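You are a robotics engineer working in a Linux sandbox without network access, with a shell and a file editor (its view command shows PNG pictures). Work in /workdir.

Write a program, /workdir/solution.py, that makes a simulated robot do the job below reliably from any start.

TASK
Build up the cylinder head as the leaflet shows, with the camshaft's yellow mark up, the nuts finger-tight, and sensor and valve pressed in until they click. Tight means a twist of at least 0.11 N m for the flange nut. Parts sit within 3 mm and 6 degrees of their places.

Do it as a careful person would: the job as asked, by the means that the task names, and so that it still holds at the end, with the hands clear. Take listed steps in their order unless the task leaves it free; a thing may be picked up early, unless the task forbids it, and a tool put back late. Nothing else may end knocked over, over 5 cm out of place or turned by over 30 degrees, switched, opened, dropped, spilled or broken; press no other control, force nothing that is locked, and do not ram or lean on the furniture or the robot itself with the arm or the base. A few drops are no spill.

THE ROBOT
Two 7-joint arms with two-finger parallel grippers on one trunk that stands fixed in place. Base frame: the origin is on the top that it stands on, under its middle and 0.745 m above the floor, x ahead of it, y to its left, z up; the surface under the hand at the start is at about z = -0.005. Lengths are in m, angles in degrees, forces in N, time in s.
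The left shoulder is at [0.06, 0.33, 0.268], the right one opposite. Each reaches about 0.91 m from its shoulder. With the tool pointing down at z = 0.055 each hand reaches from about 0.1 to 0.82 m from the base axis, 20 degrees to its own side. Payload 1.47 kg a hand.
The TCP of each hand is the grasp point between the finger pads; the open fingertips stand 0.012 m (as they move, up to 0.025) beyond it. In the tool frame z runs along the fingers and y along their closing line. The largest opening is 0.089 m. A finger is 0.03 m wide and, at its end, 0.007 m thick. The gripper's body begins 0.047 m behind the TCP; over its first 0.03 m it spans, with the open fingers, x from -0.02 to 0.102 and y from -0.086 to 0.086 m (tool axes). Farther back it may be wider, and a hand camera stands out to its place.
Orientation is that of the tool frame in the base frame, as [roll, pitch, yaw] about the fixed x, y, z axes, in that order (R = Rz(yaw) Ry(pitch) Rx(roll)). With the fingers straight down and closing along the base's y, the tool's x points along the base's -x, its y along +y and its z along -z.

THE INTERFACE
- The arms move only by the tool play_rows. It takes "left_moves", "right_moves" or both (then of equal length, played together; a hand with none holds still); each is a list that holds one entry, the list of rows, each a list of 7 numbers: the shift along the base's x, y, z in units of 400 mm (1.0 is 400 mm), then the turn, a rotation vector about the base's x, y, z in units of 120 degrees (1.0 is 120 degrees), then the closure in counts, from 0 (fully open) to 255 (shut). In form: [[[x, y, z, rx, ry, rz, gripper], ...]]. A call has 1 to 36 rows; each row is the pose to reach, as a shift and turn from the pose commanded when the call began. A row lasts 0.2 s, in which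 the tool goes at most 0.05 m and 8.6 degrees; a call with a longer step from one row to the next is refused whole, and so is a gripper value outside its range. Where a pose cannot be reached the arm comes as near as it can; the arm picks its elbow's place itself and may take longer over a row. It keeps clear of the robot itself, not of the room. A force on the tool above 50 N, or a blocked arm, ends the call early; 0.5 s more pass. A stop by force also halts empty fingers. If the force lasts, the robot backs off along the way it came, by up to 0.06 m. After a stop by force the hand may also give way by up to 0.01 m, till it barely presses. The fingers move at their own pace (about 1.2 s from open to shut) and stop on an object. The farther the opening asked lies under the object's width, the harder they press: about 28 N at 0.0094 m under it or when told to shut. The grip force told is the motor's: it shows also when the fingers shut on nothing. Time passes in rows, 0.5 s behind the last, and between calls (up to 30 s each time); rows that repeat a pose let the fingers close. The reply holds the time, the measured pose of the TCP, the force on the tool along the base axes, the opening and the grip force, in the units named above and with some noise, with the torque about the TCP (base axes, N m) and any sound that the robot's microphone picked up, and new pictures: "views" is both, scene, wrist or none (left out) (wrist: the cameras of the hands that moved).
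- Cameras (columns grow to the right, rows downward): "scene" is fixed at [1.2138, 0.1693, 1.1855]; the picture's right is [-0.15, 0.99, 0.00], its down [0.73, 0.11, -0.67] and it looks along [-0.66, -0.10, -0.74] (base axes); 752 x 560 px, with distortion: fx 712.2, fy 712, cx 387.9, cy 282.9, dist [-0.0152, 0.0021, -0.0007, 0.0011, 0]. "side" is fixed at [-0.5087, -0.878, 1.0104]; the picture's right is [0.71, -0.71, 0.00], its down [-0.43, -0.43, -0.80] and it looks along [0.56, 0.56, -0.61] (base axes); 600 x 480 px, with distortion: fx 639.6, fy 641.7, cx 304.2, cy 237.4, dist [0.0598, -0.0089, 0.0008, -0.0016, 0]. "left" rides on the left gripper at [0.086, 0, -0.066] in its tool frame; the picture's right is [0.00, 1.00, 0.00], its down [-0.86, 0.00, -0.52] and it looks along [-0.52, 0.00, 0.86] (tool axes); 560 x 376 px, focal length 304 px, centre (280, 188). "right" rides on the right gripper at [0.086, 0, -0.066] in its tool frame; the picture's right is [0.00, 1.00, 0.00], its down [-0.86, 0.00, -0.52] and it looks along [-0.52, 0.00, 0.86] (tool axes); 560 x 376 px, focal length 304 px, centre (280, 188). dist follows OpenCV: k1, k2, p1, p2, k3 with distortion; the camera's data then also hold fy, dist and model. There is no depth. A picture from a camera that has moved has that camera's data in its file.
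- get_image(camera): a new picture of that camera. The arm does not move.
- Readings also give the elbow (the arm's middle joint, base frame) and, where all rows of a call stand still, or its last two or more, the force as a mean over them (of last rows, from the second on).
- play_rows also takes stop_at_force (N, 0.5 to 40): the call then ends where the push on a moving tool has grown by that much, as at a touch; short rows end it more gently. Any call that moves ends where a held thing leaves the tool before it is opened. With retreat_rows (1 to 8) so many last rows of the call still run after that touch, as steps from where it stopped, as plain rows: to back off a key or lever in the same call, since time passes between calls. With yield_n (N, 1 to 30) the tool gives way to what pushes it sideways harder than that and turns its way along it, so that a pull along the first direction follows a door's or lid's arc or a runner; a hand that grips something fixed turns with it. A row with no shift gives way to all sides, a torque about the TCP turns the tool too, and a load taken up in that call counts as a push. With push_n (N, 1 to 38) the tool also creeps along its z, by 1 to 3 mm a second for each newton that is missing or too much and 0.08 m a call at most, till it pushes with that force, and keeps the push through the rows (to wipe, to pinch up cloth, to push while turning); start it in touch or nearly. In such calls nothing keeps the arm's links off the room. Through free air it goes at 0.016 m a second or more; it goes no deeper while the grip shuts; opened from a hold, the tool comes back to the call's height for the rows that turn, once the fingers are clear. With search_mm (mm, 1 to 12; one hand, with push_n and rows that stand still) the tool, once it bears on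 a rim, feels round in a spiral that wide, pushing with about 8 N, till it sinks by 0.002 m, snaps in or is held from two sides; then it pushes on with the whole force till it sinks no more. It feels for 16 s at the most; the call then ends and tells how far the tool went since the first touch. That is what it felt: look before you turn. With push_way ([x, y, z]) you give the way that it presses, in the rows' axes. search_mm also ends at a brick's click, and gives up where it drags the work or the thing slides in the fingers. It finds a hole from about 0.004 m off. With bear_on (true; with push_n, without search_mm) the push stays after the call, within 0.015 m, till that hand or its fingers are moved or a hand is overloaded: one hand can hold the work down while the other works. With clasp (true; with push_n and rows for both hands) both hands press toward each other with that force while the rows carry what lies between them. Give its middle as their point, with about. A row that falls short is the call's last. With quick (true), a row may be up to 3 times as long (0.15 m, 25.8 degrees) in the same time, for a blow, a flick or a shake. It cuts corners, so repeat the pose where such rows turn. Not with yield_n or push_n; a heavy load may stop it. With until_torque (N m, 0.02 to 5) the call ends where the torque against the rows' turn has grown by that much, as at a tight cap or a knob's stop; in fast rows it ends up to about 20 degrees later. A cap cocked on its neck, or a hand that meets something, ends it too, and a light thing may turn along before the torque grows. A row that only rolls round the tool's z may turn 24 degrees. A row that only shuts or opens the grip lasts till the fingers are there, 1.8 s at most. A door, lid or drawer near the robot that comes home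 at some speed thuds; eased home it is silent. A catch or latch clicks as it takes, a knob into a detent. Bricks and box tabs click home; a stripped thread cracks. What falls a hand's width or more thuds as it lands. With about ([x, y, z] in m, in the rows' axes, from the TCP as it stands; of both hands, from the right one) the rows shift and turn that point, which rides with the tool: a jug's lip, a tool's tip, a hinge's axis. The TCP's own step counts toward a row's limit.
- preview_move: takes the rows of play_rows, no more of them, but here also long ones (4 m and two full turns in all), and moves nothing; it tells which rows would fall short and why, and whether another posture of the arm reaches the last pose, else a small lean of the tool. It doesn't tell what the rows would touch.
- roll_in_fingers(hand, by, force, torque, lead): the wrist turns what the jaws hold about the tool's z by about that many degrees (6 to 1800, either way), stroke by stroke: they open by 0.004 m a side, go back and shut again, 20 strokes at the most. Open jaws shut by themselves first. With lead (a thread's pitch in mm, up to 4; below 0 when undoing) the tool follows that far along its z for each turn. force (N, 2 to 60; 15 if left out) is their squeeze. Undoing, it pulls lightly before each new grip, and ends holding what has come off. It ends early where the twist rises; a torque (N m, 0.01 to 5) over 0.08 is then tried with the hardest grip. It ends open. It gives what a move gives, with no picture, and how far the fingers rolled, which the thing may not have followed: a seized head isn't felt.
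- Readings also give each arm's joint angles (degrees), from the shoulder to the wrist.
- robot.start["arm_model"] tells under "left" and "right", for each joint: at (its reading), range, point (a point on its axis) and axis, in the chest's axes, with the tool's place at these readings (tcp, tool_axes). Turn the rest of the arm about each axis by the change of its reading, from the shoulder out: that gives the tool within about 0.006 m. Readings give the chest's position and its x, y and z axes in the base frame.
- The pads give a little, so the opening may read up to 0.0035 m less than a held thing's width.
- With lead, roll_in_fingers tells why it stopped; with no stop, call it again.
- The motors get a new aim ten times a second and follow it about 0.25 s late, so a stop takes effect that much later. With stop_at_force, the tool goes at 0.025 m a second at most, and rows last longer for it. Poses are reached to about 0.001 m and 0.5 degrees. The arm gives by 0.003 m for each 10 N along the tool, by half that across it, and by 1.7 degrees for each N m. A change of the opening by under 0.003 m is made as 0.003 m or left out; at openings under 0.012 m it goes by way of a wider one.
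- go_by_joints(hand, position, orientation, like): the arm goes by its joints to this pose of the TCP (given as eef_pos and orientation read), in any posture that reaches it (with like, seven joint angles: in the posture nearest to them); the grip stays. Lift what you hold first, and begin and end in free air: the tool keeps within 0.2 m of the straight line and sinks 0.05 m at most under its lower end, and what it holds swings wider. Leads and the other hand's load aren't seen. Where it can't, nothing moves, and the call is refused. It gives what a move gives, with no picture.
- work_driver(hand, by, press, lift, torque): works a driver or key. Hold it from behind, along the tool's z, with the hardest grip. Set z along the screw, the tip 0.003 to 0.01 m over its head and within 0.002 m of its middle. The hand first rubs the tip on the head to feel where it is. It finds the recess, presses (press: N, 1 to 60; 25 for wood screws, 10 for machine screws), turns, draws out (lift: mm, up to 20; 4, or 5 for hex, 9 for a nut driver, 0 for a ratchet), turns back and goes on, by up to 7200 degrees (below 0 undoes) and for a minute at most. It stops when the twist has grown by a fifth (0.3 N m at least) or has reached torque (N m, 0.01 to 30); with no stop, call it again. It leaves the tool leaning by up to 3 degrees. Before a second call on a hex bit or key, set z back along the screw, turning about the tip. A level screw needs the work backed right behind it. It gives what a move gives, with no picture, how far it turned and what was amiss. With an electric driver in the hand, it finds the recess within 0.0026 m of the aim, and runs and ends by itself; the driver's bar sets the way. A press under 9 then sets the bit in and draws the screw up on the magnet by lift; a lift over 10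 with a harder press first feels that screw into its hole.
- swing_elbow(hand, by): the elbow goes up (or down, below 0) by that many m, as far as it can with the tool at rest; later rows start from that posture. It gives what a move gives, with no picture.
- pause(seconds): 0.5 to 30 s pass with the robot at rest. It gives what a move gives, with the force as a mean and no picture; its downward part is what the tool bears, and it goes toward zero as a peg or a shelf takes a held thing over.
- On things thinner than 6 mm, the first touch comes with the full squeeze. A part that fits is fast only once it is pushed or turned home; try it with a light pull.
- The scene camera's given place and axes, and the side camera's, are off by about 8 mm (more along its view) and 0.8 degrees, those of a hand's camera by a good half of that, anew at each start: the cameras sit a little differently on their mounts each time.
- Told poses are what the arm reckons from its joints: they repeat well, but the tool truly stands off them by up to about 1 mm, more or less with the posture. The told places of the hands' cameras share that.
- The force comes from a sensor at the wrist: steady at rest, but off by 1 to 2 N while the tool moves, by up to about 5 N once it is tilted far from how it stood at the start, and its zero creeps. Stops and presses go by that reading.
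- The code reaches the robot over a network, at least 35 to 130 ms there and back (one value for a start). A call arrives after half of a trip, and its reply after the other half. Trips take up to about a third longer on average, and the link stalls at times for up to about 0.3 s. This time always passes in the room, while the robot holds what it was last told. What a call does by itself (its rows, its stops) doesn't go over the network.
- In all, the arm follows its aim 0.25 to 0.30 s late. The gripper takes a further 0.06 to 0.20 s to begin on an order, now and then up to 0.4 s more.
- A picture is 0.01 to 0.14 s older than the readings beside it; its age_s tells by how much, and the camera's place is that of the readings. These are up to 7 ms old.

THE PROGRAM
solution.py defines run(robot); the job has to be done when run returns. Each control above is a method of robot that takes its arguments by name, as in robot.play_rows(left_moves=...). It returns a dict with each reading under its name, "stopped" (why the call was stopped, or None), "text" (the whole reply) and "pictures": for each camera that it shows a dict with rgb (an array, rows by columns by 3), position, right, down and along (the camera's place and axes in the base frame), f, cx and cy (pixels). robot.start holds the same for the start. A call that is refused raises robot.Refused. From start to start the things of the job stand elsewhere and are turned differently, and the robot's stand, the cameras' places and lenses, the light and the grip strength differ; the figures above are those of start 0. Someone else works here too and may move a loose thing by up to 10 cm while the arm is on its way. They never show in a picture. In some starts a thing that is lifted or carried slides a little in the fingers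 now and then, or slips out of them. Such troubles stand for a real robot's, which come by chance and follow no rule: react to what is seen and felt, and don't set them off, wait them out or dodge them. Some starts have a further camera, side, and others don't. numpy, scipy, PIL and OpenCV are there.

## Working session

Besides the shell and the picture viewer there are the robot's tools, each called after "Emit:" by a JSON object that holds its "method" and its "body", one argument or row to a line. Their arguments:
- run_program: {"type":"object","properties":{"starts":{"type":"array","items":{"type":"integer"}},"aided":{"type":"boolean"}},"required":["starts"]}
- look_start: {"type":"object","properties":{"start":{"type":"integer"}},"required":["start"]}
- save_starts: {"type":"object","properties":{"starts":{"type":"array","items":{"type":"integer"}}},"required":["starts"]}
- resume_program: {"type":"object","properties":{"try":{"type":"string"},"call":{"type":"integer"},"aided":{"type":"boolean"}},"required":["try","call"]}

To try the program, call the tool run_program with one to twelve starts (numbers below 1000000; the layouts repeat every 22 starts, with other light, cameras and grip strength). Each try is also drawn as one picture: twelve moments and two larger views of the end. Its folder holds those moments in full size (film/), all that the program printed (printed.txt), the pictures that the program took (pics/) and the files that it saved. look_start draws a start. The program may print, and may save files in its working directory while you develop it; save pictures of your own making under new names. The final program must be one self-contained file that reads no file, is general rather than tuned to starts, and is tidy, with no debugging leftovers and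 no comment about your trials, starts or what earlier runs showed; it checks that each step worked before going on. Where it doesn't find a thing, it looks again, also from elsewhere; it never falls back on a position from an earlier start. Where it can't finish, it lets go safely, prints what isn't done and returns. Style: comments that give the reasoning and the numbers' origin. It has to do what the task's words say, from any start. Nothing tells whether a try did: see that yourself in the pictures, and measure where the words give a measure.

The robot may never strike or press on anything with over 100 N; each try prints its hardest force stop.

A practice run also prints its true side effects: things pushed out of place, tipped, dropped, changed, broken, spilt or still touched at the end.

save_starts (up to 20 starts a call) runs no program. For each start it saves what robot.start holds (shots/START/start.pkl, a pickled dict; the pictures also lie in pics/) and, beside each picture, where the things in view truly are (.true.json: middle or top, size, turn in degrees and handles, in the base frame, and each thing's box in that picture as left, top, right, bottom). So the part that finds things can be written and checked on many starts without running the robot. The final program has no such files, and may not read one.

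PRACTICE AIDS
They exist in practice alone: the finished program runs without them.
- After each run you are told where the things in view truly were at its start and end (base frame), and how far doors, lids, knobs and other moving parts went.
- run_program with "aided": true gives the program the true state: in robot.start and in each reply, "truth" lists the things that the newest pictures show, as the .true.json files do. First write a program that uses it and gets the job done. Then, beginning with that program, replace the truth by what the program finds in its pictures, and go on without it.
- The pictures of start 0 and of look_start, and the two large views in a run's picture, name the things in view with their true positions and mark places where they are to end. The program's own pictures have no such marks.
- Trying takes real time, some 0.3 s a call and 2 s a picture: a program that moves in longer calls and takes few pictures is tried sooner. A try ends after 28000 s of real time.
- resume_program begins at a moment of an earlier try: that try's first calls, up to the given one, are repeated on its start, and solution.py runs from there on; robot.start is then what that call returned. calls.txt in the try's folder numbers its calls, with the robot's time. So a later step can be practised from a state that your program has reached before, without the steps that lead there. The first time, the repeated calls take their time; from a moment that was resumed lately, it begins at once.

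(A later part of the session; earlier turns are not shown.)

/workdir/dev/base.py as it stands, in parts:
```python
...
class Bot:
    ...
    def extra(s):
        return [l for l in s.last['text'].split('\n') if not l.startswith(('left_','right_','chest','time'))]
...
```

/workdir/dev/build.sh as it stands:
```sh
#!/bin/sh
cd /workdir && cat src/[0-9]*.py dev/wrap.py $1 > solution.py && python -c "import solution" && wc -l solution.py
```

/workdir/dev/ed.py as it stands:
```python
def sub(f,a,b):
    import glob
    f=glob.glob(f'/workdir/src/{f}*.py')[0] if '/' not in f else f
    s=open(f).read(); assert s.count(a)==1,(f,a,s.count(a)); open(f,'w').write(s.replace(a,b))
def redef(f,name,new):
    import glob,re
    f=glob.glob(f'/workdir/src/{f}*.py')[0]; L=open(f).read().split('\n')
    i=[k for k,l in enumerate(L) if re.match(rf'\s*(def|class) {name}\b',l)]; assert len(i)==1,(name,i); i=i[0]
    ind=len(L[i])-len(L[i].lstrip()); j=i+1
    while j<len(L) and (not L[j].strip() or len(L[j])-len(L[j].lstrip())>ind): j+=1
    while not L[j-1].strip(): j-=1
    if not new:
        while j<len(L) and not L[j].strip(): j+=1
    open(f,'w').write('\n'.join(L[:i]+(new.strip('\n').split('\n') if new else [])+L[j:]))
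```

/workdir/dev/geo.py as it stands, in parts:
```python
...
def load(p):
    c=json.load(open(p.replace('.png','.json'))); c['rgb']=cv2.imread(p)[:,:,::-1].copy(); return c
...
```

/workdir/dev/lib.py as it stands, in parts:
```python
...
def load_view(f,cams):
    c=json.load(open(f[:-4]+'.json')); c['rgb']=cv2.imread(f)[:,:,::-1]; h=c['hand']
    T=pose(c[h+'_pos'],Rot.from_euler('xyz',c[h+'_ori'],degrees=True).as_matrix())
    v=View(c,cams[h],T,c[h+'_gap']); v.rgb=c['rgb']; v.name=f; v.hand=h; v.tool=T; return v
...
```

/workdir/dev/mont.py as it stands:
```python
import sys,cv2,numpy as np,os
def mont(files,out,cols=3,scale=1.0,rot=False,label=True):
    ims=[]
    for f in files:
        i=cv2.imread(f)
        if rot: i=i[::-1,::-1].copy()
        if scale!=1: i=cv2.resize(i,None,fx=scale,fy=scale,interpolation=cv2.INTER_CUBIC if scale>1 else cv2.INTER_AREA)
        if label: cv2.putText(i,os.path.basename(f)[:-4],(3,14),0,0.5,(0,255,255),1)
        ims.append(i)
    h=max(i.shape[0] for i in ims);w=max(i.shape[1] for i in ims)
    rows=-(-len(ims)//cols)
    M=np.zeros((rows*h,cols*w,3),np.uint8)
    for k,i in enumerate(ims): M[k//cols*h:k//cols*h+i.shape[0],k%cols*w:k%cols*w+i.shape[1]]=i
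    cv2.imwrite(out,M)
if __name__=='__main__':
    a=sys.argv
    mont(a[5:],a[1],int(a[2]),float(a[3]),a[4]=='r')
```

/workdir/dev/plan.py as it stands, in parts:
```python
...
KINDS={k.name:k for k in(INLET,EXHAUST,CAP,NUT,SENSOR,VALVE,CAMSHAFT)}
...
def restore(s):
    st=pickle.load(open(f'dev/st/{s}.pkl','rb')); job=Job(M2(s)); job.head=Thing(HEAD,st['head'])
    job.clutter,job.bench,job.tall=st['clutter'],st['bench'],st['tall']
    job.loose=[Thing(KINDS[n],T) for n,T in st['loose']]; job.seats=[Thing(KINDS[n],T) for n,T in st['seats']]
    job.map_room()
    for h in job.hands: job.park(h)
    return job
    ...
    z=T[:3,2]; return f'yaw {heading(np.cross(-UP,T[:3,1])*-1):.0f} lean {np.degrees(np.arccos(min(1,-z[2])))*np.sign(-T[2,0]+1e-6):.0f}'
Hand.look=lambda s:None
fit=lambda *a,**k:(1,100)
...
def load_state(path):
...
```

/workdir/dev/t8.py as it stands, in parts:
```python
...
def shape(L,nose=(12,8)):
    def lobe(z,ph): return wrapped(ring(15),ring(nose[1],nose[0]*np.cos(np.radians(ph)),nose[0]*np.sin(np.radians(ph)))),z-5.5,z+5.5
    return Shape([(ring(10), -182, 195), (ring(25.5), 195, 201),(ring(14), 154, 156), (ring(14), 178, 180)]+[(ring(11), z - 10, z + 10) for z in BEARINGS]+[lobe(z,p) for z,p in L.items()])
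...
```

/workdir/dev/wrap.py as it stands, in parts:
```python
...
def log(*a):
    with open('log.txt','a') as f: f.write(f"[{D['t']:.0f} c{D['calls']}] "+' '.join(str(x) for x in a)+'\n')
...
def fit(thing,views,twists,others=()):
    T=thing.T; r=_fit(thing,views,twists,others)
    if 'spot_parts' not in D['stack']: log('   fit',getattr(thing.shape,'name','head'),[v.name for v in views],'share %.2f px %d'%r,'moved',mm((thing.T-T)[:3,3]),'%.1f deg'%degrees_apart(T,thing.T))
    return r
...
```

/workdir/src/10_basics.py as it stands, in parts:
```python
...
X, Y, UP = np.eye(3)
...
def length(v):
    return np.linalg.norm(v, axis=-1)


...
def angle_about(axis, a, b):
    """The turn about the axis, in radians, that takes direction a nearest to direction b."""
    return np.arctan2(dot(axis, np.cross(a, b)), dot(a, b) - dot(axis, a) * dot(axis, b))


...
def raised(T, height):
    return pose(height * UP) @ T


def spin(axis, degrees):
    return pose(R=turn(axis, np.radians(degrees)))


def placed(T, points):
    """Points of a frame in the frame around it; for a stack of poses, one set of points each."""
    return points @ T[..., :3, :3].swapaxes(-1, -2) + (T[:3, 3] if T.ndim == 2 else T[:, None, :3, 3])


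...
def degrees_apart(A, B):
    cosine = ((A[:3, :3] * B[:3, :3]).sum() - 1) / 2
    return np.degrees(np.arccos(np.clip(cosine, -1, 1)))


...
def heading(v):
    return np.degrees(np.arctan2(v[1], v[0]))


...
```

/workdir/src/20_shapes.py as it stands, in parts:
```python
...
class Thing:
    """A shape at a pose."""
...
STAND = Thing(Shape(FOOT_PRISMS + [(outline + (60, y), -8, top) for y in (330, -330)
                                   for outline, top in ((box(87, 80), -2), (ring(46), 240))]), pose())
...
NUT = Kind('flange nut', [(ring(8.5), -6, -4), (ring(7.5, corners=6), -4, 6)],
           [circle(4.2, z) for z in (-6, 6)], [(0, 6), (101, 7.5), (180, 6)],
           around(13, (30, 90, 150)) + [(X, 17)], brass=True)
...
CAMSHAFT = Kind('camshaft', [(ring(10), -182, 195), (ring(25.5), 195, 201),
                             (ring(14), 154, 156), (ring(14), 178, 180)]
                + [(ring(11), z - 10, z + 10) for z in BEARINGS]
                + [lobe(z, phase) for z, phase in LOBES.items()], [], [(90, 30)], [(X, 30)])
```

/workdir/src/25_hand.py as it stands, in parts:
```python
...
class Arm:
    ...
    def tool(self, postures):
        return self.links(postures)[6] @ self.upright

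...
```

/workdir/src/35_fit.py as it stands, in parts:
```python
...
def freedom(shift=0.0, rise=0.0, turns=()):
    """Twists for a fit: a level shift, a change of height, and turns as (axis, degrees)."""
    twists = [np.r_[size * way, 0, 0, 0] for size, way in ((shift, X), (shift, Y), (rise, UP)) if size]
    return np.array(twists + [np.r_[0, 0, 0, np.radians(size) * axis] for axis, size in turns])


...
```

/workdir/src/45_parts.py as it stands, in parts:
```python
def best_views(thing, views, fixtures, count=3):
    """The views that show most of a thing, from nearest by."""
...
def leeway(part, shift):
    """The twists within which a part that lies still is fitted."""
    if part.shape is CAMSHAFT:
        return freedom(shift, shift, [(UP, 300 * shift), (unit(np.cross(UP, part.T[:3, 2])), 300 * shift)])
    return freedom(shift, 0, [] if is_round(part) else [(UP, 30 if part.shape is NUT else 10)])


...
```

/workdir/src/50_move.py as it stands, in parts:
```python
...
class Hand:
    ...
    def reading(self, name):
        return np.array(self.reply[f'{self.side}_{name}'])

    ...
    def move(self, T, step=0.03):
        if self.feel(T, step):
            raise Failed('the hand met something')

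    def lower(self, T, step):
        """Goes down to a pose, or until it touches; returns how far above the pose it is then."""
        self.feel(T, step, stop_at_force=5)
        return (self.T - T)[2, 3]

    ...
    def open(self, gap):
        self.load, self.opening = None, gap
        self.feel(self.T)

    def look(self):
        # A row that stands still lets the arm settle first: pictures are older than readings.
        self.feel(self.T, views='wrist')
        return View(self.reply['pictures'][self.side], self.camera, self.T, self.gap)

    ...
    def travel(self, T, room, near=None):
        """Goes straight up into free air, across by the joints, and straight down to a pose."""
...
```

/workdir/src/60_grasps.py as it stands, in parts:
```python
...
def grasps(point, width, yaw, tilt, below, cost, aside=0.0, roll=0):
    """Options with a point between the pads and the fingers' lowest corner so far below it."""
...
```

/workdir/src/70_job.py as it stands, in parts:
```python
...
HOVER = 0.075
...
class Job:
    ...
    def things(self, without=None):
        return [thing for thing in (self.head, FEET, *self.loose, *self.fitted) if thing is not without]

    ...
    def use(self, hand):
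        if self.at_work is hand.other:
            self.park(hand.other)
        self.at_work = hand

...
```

```bash
cd /workdir && cat > dev/e1.py <<'EOF'
def _run(robot):
    job=restore(robot,'025_start10/state08.pkl'); p=[p for p in job.loose if p.shape is CAMSHAFT][0]; hand=job.hands[0]
    job.use(hand); hand.open(.044)
    def tr(): return [(t['centre'],t['yaw'],t.get('tilt')) for t in hand.reply['truth'] if 'camshaft' in t['name']][:1]
    G=lambda at,roll,below:grasps(placed(p.T,at*UP),.03,heading(p.T[:3,2])+180,0,below,0,roll=roll)[0].T
    hand.travel(raised(G(.03,0,.015),HOVER),job.room)
    for at,roll,below in ((.006,0,.015),(.028,0,.017),(.028,10,.015),(.0475,3,.015),(.028,-5,.017),(.0475,4,.015),(.0475,2,.015)):
      try:
        hand.move(raised(G(.03,0,.015),HOVER))
        fit(p,[hand.look()],np.r_[leeway(p,.006),freedom(turns=[(p.T[:3,2],15)])],job.things(p))
        T=G(at,roll,below); log('AT',at,'shaft roll',round(np.degrees(angle_about(p.T[:3,2],UP,p.T[:3,1])),1),'tool roll',round(np.degrees(angle_about(p.T[:3,2],UP,-T[:3,2])),1),tr())
        hand.move(raised(T,HOVER)); M0=hand.reading('torque'); hand.lower(T,.005); hand.move(T); hand.open(0); out=[hand.gap]
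        for h in (.02,.04,.04):
            hand.move(raised(T,h),.01); hand.look(); out+=[hand.gap,length((hand.reading('torque')-M0)[:2]).round(2),tr()[0][2],'|']
            if h>.03: robot.pause(seconds=5)
        log(*out)
        hand.lower(T,.005); hand.lower(T,.002); hand.open(.044); hand.move(raised(T,HOVER))
      except Failed as e: log(e)
EOF
dev/build.sh dev/e1.py
```

```text
1696 solution.py
```

Emit:
{"method": "resume_program", "body": {
  "try": "025_start10",
  "call": 353,
  "aided": true
}}

```text
start 10: the program ran to its end; ended at 709 s after 139 calls; force stops 0; side effects: none; picture: runs/028_start10/film.png
truly, at the start (base frame, m): exhaust tappet middle [0.295, 0.627, 0.007], turned -23.0 degrees; inlet tappet middle [0.342, 0.419, 0.007], turned -39.0 degrees; inlet tappet middle [0.498, 0.227, 0.007], turned -167.0 degrees; exhaust tappet middle [0.606, 0.192, 0.007], turned -35.0 degrees; exhaust tappet middle [0.654, 0.469, 0.007], turned 23.0 degrees; inlet tappet middle [0.394, 0.629, 0.007], turned -144.0 degrees; inlet tappet middle [0.199, 0.534, 0.007], turned -77.0 degrees; exhaust tappet middle [0.542, 0.545, 0.007], turned -64.0 degrees; camshaft middle [0.211, 0.176, 0.014], turned -101.0 degrees; bearing cap middle [0.284, -0.292, 0.007], turned -111.0 degrees; bearing cap middle [0.541, 0.136, 0.007], turned -59.0 degrees; bearing cap middle [0.383, -0.082, 0.007], turned 170.0 degrees; flange nut middle [0.314, -0.161, 0.0], turned 149.0 degrees; flange nut middle [0.305, -0.05, 0.0], turned -174.0 degrees; flange nut middle [0.536, 0.031, 0.0], turned -3.0 degrees; flange nut middle [0.121, -0.024, 0.0], turned -173.0 degrees
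truly, at the end (base frame, m): exhaust tappet middle [0.402, 0.202, 0.105], turned -75.0 degrees; inlet tappet middle [0.392, 0.108, 0.105], turned -30.0 degrees; inlet tappet middle [0.388, 0.072, 0.105], turned -82.0 degrees; exhaust tappet middle [0.384, 0.036, 0.105], turned -26.0 degrees; inlet tappet middle [0.41, 0.273, 0.105], turned 176.0 degrees; inlet tappet middle [0.406, 0.237, 0.105], turned 67.0 degrees; exhaust tappet middle [0.396, 0.143, 0.105], turned 79.0 degrees; camshaft middle [0.21, 0.177, 0.015], turned -100.0 degrees; bearing cap middle [0.284, -0.292, 0.007], turned -111.0 degrees; bearing cap middle [0.541, 0.136, 0.007], turned -59.0 degrees; bearing cap middle [0.383, -0.082, 0.007], turned 170.0 degrees; flange nut middle [0.314, -0.161, 0.0], turned 149.0 degrees; flange nut middle [0.305, -0.05, 0.0], turned -174.0 degrees; flange nut middle [0.536, 0.031, 0.0], turned -3.0 degrees; flange nut middle [0.121, -0.024, 0.0], turned -173.0 degrees; flange nut middle [0.138, -0.196, 0.0], turned 178.0 degrees
```

```bash
cd /workdir && cut -c1-150 runs/028*/log.txt | grep -v " fit "
```

```text
[510 c6] AT 0.006 shaft roll -3.2 tool roll 0.0 [([0.211, 0.176, 0.014], -101.0, 4)]
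[535 c21] 0.0223 0.0223 0.09 4 | 0.0223 0.12 4 | 0.0223 0.09 4 |
[539 c24]    play_rows {'stop_at_force': 5} z 23.5 F [-0.1, 0.1, -6.4] stopped in row 1 (left hand): the force on the tool changed by as much
[544 c30] AT 0.028 shaft roll -4.3 tool roll 0.0 [([0.212, 0.177, 0.015], -101.0, 5)]
[568 c43] 0.0308 0.0308 0.09 5 | 0.0308 0.05 5 | 0.0308 0.1 5 |
[572 c46]    play_rows {'stop_at_force': 5} z 22.2 F [-0.1, 0.2, -6.5] stopped in row 1 (left hand): the force on the tool changed by as much
[577 c51] AT 0.028 shaft roll -5.6 tool roll -10.0 [([0.212, 0.176, 0.015], -101.0, 5)]
[578 c53] the arm cannot go straight there
[580 c55] AT 0.0475 shaft roll -2.9 tool roll -3.0 [([0.212, 0.176, 0.015], -101.0, 5)]
[604 c68] 0.0304 0.0304 0.23 5 | 0.0304 0.22 5 | 0.0304 0.21 5 |
[612 c76] AT 0.028 shaft roll -3.6 tool roll 5.0 [([0.212, 0.176, 0.015], -101.0, 5)]
[636 c89] 0.0317 0.0311 0.06 8 | 0.0311 0.04 14 | 0.0311 0.04 14 |
[638 c91]    play_rows {'stop_at_force': 5} z 24.4 F [0.2, 0.0, -6.3] stopped in row 8 (left hand): the force on the tool changed by as much
[639 c92]    play_rows {'stop_at_force': 5} z 24.1 F [0.1, 0.0, -6.4] stopped in row 1 (left hand): the force on the tool changed by as much
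[644 c97] AT 0.0475 shaft roll -0.1 tool roll -4.0 [([0.21, 0.177, 0.015], -100.0, 5)]
[669 c111] 0.0304 0.0304 0.21 4 | 0.0304 0.18 4 | 0.0304 0.22 4 |
[673 c114]    play_rows {'stop_at_force': 5} z 28.0 F [-0.2, 0.2, -6.0] stopped in row 1 (left hand): the force on the tool changed by as much
[678 c119] AT 0.0475 shaft roll -2.8 tool roll -2.0 [([0.21, 0.177, 0.015], -100.0, 5)]
[702 c133] 0.0308 0.0308 0.21 6 | 0.0308 0.16 6 | 0.0308 0.2 6 |
[709 c139] END cpu 2
```

```bash
cd /workdir && sed -n '/install valve/,$p' runs/025_start7/log.txt | grep -v refused | sed -n '6,14p' | cut -c1-150; awk '$1>=686 && $1<=745' runs/025_start7/moves.txt | sed -e 's/play_rows left//' -e 's/ o\[[^]]*\]//' -e 's/ M\[[^]]*\]//' -e "s/None \[\]//" | cut -c1-90 | head -48; python dev/mont.py v/m.png 3 1 n runs/025_start7/v087.png runs/025_start7/v088.png runs/025_start7/v085.png runs/025_start7/v086.png runs/025_start7/v060.png runs/025_start7/v061.png runs/025_start7/v048.png runs/025_start7/v049.png runs/025_start7/v035.png
```

```text
[1871 c677] install valve [326.8, 18.2, 122.2]
[1885 c688]    play_rows {'stop_at_force': 5} z 153.0 F [-1.8, -0.6, -1.2] stopped in row 5 (left hand): the force on the tool changed by as much
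[1895 c689]    play_rows {'push_n': 7, 'search_mm': 4} z 142.9 F [-2.1, -0.2, -0.1] stopped in row 1 (left hand): it sank and bears again, or is held 
[1895 c689]    brought yaw -177 lean -45 off [1.2, -0.9, 5.9] J [68.0, -9.0, 2.0, 150.0, -67.0, 49.0, -54.0]
[1915 c707]    play_rows {'stop_at_force': 5} z 175.7 F [-2.2, -0.4, 0.7] stopped in row 10 (left hand): the force on the tool changed by as muc
[1932 c729] FAILED the valve did not click
[1932 c729] install valve [326.8, 18.2, 122.2]
[1932 c729] survey 
[2070 c833] missing {} odd []
686 1883.8  {'stop_at_force': 5} p[306.5, 16.9, 158.1] F[-1.9, -0.5, -0.8] g0.0218 
688 1885.4  {'stop_at_force': 5} p[306.8, 16.7, 153.0] F[-1.8, -0.6, -1.2] g0.0218 stopped
689 1894.7  {'push_n': 7, 'search_mm': 4} p[307.6, 16.3, 142.9] F[-2.1, -0.2, -0.1] g0.021
690 1895.5  {} p[307.6, 16.3, 142.9] F[-2.2, 0.5, 1.9] g0.0218 
691 1896.3  {} p[307.5, 16.2, 142.8] F[-2.7, 1.2, 4.2] g0.0218 
692 1897.1  {} p[307.5, 16.2, 142.8] F[-3.2, 2.2, 6.4] g0.0218 
693 1897.9  {} p[307.5, 16.1, 142.6] F[-3.6, 2.8, 8.2] g0.0218 
694 1898.7  {} p[307.5, 16.1, 142.3] F[-4.3, 3.8, 10.7] g0.0218 
695 1899.5  {} p[307.5, 16.0, 142.0] F[-4.4, 4.5, 12.7] g0.0218 
696 1900.2  {} p[307.5, 15.9, 141.7] F[-4.8, 5.4, 14.6] g0.0218 
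697 1901.0  {} p[307.5, 15.9, 141.4] F[-5.5, 6.3, 17.0] g0.0218 
698 1901.8  {} p[307.6, 16.0, 141.4] F[-3.7, 3.3, 8.6] g0.0218 
699 1903.2  {} p[307.5, 16.1, 141.3] F[-1.8, -0.4, -0.9] g0.0289 
701 1904.8  {} p[307.5, 16.2, 213.7] F[-1.7, -0.6, -0.4] g0.0289 
702 1906.6  {} p[307.2, 16.0, 213.0] F[-1.7, -0.7, -0.7] g0.0 
703 1908.7 go_by_joints left {} p[326.8, 18.0, 245.7] F[-1.7, -0.5, -0.7] g0.0 
704 1909.5  {} p[326.7, 18.0, 244.4] F[-1.7, -0.6, -0.5] g0.0 
706 1912.6  {'stop_at_force': 5} p[326.6, 19.1, 188.1] F[-1.5, -0.7, -0.7] g0.0 
707 1915.1  {'stop_at_force': 5} p[326.9, 17.8, 175.7] F[-2.2, -0.4, 0.7] g0.0 stopped in 
708 1915.9  {} p[327.0, 17.7, 175.7] F[-1.7, -0.5, 1.7] g0.0 
709 1916.7  {} p[327.0, 17.5, 175.7] F[-2.7, 0.2, 4.0] g0.0 
710 1917.5  {} p[327.0, 17.3, 175.6] F[-3.9, -0.1, 7.4] g0.0 
711 1918.2  {} p[327.0, 17.3, 175.6] F[-4.5, 0.7, 9.4] g0.0 
712 1919.0  {} p[327.0, 17.3, 175.6] F[-5.4, 1.4, 11.4] g0.0 
713 1919.8  {} p[327.0, 17.1, 175.5] F[-5.9, 2.5, 13.3] g0.0 
714 1920.6  {} p[327.0, 17.0, 175.5] F[-6.9, 3.0, 15.3] g0.0 
715 1921.4  {} p[327.0, 16.9, 175.4] F[-7.5, 4.1, 17.5] g0.0 
716 1922.1  {} p[327.0, 16.8, 175.4] F[-8.9, 5.8, 21.5] g0.0 
717 1922.9  {} p[327.0, 16.7, 175.4] F[-9.7, 6.5, 23.4] g0.0 
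718 1923.7  {} p[326.9, 16.6, 175.4] F[-10.5, 7.3, 25.5] g0.0 
719 1924.5  {} p[326.9, 16.6, 175.3] F[-11.4, 8.1, 27.5] g0.0 
720 1925.2  {} p[326.9, 16.5, 175.3] F[-11.9, 9.0, 29.5] g0.0 
721 1926.0  {} p[326.9, 16.5, 175.3] F[-12.6, 7.8, 30.7] g0.0 
722 1926.8  {} p[326.9, 16.5, 175.3] F[-13.7, 9.3, 34.8] g0.0 
723 1927.6  {} p[326.9, 16.5, 175.2] F[-14.4, 10.0, 36.9] g0.0 
724 1928.3  {} p[326.9, 16.5, 175.2] F[-15.5, 11.0, 38.8] g0.0 
725 1929.1  {} p[326.9, 16.4, 175.2] F[-16.0, 11.7, 40.8] g0.0 
726 1929.9  {} p[326.9, 16.4, 175.2] F[-16.7, 12.3, 42.7] g0.0 
727 1931.0  {} p[326.9, 16.5, 175.3] F[-9.1, 3.8, 21.0] g0.0 
729 1932.3  {} p[326.9, 18.0, 239.5] F[-1.7, -0.4, -1.0] g0.0 
730 1933.0  {} p[327.3, 17.9, 239.5] F[-1.4, -0.7, -0.8] g0.0 
731 1936.3 go_by_joints left {} p[102.4, 574.4, 338.5] F[-1.7, -1.0, -0.9] g0.0 
732 1937.1  {} p[103.8, 574.3, 338.2] F[-1.7, -0.6, -0.4] g0.0 
733 1937.9  {} p[103.9, 574.3, 338.3] F[-1.6, -0.8, -0.6] g0.0 
734 1940.0 go_by_joints left {} p[300.2, 394.1, 338.3] F[-1.7, -0.8, -0.6] g0.0 
735 1940.8  {} p[300.1, 393.7, 338.2] F[-1.4, -0.7, -0.7] g0.0 
736 1941.6  {} p[300.2, 393.7, 338.2] F[-1.4, -0.6, -0.7] g0.0 
737 1943.6 go_by_joints left {} p[235.2, 153.9, 338.1] F[-1.7, -0.9, -0.5] g0.0 
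```

View /workdir/v/m.png

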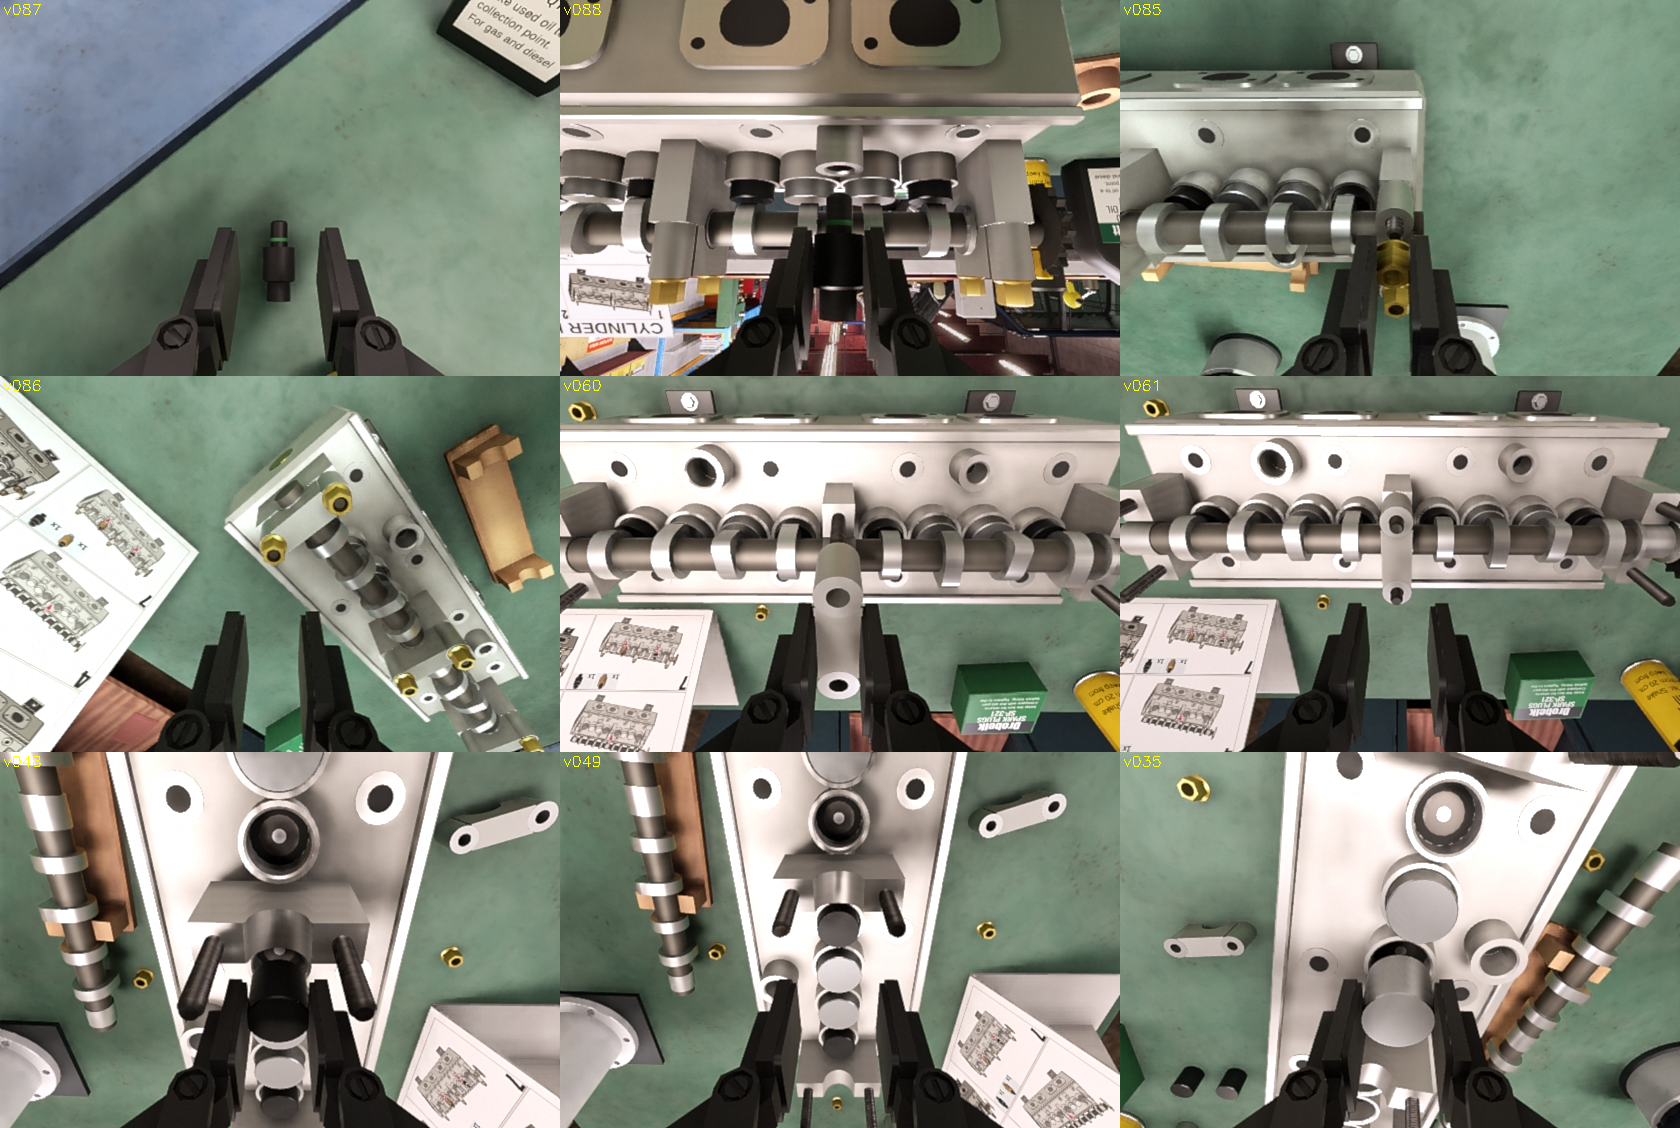

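```bash
cd /workdir && for s in 5 10; do grep -h -B1 "passed its limit" runs/025_start$s/moves.txt | sed -e 's/ M\[[^]]*\]//' -e 's/stopped.*limit//' | cut -c1-135; done; grep -h -A1 "slipped" runs/025_start{5,10}/log.txt | cut -c1-100
cat > /tmp/d6.py <<'EOF'
__name__='x'; import sys; sys.argv=['x','0']
exec(open('dev/plan.py').read())
for s in (1,5,7,10):
    job=load_state(f'025_start{s}/state08.pkl'); cams={h.side:h.camera for h in job.hands}; v=load_view(f'runs/025_start{s}/v056.png',cams)
    p=[p for p in job.loose if p.shape is CAMSHAFT][0]; V=[load_view(f'runs/025_start{s}/v{k:03d}.png',cams) for k in range(30)]
    for views in ([v],best_views(p,V,[job.head,STAND])):
        out=[]
        for a in range(0,360,24):
            q=Thing(CAMSHAFT,p.T@spin(UP,a)); sh=fit(q,views,np.r_[leeway(q,.003),freedom(turns=[(q.T[:3,2],14)])],job.things(p))[0]
            out.append('%d:%.0f'%(np.degrees(angle_about(q.T[:3,2],UP,q.T[:3,1])),100*sh))
        print(s,' '.join(out))
EOF
python /tmp/d6.py
```

```text
254 383.0 play_rows left {} p[162.9, 611.2, 417.2] o[-180.0, 0.1, 69.7] F[-0.3, 0.3, 0.0] g0.0369 None []
255 385.5 go_by_joints left {} p[370.1, 257.7, 140.5] o[161.4, -9.6, -28.2] F[-1.0, 2.9, -0.1] g0.0391  at 134 N (the readings are from
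504 741.1 play_rows right {} p[328.6, 89.3, 200.1] o[-179.9, -9.9, 164.0] F[6.6, -7.9, -0.3] g0.0 None []
505 742.9 go_by_joints right {} p[338.3, 80.8, 190.9] o[-172.8, -4.0, 130.3] F[-4.2, -1.8, 2.3] g0.0  at 54 N (the readings are from af
--
606 899.0 play_rows right {} p[318.1, 95.7, 201.7] o[179.7, -10.6, 164.4] F[2.6, -0.9, 0.2] g0.0 None []
607 900.8 go_by_joints right {} p[348.6, 94.2, 199.6] o[-174.8, -4.1, 125.8] F[13.5, 15.8, 0.5] g0.0  at 101 N (the readings are from a
--
708 1057.7 play_rows right {} p[326.1, 90.8, 199.5] o[-180.0, -10.0, 164.2] F[0.4, -2.7, 0.2] g0.0 None []
709 1059.5 go_by_joints right {} p[337.9, 85.0, 190.8] o[-173.3, -4.1, 130.8] F[-0.1, 0.8, -0.7] g0.0  at 60 N (the readings are from a
--
811 1213.9 play_rows right {} p[323.5, 91.8, 199.3] o[179.8, -10.4, 164.3] F[4.2, -1.7, -1.4] g0.0 None []
812 1215.7 go_by_joints right {} p[341.1, 83.6, 193.9] o[-173.0, -3.9, 129.4] F[2.4, -2.8, 2.7] g0.0  at 59 N (the readings are from af
[611 c413] FAILED the camshaft slipped out of the fingers
[611 c413] search [379.5, 56.9, 215.5]
--
[621 c414] FAILED the camshaft slipped out of the fingers
[621 c414] search [401.9, 165.8, 210.7]
1 0:100 23:100 47:100 71:100 95:100 119:100 143:100 167:100 -168:100 -144:100 -120:100 -96:100 -72:100 -48:100 -24:100
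1 0:100 23:100 47:100 71:100 95:100 119:100 143:100 167:100 -168:100 -144:100 -120:100 -96:100 -72:100 -48:100 -24:100
5 0:100 24:100 48:100 72:100 96:100 120:100 144:100 168:100 -167:100 -143:100 -119:100 -95:100 -71:100 -47:100 -23:100
5 0:100 24:100 48:100 72:100 96:100 120:100 144:100 168:100 -167:100 -143:100 -119:100 -95:100 -71:100 -47:100 -23:100
7 0:100 23:100 47:100 71:100 95:100 119:100 143:100 167:100 -168:100 -144:100 -120:100 -96:100 -72:100 -48:100 -24:100
7 0:100 23:100 47:100 71:100 95:100 119:100 143:100 167:100 -168:100 -144:100 -120:100 -96:100 -72:100 -48:100 -24:100
10 0:100 23:100 47:100 71:100 95:100 119:100 143:100 167:100 -168:100 -144:100 -120:100 -96:100 -72:100 -48:100 -24:100
10 0:100 23:100 47:100 71:100 95:100 119:100 143:100 167:100 -168:100 -144:100 -120:100 -96:100 -72:100 -48:100 -24:100
```

```bash
cd /workdir && sed -i 's/^Hand.look=lambda s:None/real_fit=fit; Hand.look=lambda s:None/' dev/plan.py && sed -i 's/sh=fit(/sh=real_fit(/' /tmp/d6.py && python /tmp/d6.py
```

```text
1 -15:58 0:65 30:55 54:52 76:51 103:49 136:50 152:48 176:50 -160:50 -137:49 -106:51 -93:50 -40:54 -5:66
1 0:57 8:56 49:53 73:52 91:52 119:49 144:50 169:51 -166:51 -148:53 -120:50 -96:51 -62:54 -48:51 -23:54
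5 2:52 3:50 57:44 86:42 105:46 133:43 151:43 175:44 -161:42 -131:41 -106:39 -84:38 -59:41 -33:42 -1:52
5 0:62 17:59 48:53 72:53 96:53 120:51 144:52 168:52 -167:51 -143:52 -119:52 -95:52 -71:53 -47:54 -23:57
7 0:72 20:60 45:55 70:53 94:53 116:52 141:50 178:52 -170:51 -146:53 -121:55 -98:51 -58:57 -49:55 -11:63
7 0:60 23:54 47:51 71:50 95:50 119:50 143:50 167:50 -168:51 -144:50 -120:50 -96:50 -72:50 -48:52 -24:53
10 -1:69 22:57 46:55 70:52 93:51 120:51 157:50 169:52 -166:51 -130:50 -121:54 -80:53 -73:55 -35:52 -7:65
10 0:65 22:61 48:58 71:57 95:58 119:57 142:59 169:58 -167:59 -142:59 -120:58 -97:58 -70:58 -48:61 -23:63
```

```bash
cd /workdir && cat >> dev/plan.py <<'EOF'
def run_views(run,last=None):
    job=load_state(run+'/state00.pkl'); cams={h.side:h.camera for h in job.hands}
    for f in sorted(glob.glob(f'/workdir/runs/{run}/v*.png')):
        d=json.load(open(f[:-4]+'.json'))
        if last is None or d['stack'][-1] in last:
            v=load_view(f,cams); v.d=d; yield job,v
EOF
cat > /tmp/d7.py <<'EOF'
__name__='x'; import sys; sys.argv=['x','0']
exec(open('dev/plan.py').read())
from collections import defaultdict
R=defaultdict(list)
for s in (1,5,7,10):
    for job,v in run_views(f'025_start{s}',('install','aim')):
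        n=v.d['fitted']
        if v.d['stack'][-1]=='aim':
            if n==8 and R.get((s,'c')): continue
            R[s,'c']=[0]*(n==8)
            k,T=v.d['load']; q=Thing(KINDS[k],v.tool@np.array(T)); T0=q.T; x,y,z=v.tool[:3,:3].T
            sh,px=real_fit(q,[v],np.array([[*x*.004,0,0,0],[*z*.004,0,0,0],[*y*.001,0,0,0],[0,0,0,*y*(.1 if n!=8 else .04)]]),[])
            R['held',k].append('%.0f(%.1f,%.1f,%.0f)'%(100*sh,*((q.T-T0)[:3,3]@v.tool[:3,:3])[::2]*1e3,degrees_apart(q.T,T0)))
            continue
        for k,seat in enumerate(job.seats):
            if (k>n+3 or k<n-1) or length(seat.at-v.eye)>.24: continue
            q=Thing(seat.shape,seat.T); sh,px=real_fit(q,[v],freedom(.0012,.001,[(UP,30)]*(q.shape is NUT)),[job.head]+[t for t in job.seats[:n] if t is not seat])
            if px>60: R[seat.shape.name,k<n].append(round(100*sh))
for k in sorted(R,key=str):
    if k[1]!='c': print(k,*sorted(R[k]))
EOF
python /tmp/d7.py
```

```text
('bearing cap', False) 4 8 8 10 10 10 10 10 15 15 19 20 21
('bearing cap', True) 63 64 64
('camshaft', False) 9 11 11 11 12 13 13 13 14 14 14 14 20 22 23
('camshaft', True) 60
('exhaust tappet', False) 22 25 27 29 29 32 32 32 34 34 37 37 39 40 42 49 52 52 55 55 55 56 56 57 57 58 60 62 63 64 64
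('exhaust tappet', True) 51 52 53 54 54 57 59 61 63 63 64 64 64 66 67 68
('flange nut', False) 12 17 20 21 25 26 31
('flange nut', True) 52 58 59 60 61 66
('held', 'bearing cap') 54(-0.1,-1.2,0) 54(0.4,-1.8,0) 64(0.3,-0.9,0)
('held', 'camshaft') 12(5.1,0.5,3) 19(4.2,-3.1,2) 25(3.9,-1.0,3) 55(0.3,-0.8,1)
('held', 'exhaust tappet') 54(-0.4,0.8,0) 60(-0.7,0.9,1) 64(-1.8,1.0,1) 66(-0.7,0.4,1) 71(-2.2,2.8,1) 72(-2.2,2.0,1) 75(-1.5,2.1,1) 76(-1.8,1.7,1) 76(-2.3,1.9,1) 77(-1.7,1.8,1) 78(-1.7,2.5,1) 79(-1.1,1.5,1) 79(-1.8,2.3,1) 80(-1.7,4.1,1) 81(-3.1,2.7,1) 88(-1.4,1.7,1)
('held', 'flange nut') 52(-0.7,0.7,1) 53(0.8,-0.0,2) 54(-1.8,1.6,3) 56(-1.6,0.7,0) 56(1.1,-0.4,3) 65(-1.7,2.2,2)
('held', 'inlet tappet') 56(0.2,0.2,1) 57(-0.7,-0.2,0) 62(-0.6,-0.3,0) 62(0.2,-0.2,0) 63(-0.0,0.5,1) 63(0.1,-0.3,1) 63(0.2,-0.2,0) 64(0.4,0.7,0) 74(-0.0,-0.3,1) 74(-0.6,0.5,0) 74(-1.2,0.1,1) 76(-0.3,3.8,0) 77(0.2,0.2,1) 78(-1.1,0.3,1) 81(0.1,0.2,1) 82(-0.4,1.1,1)
('held', 'valve') 59(-1.3,-0.2,7)
('inlet tappet', False) 16 19 25 30 31 33 40 40
('inlet tappet', True) 40 42 44 44 45 46 46 46 48 48 48 49 50 55 56 57
```

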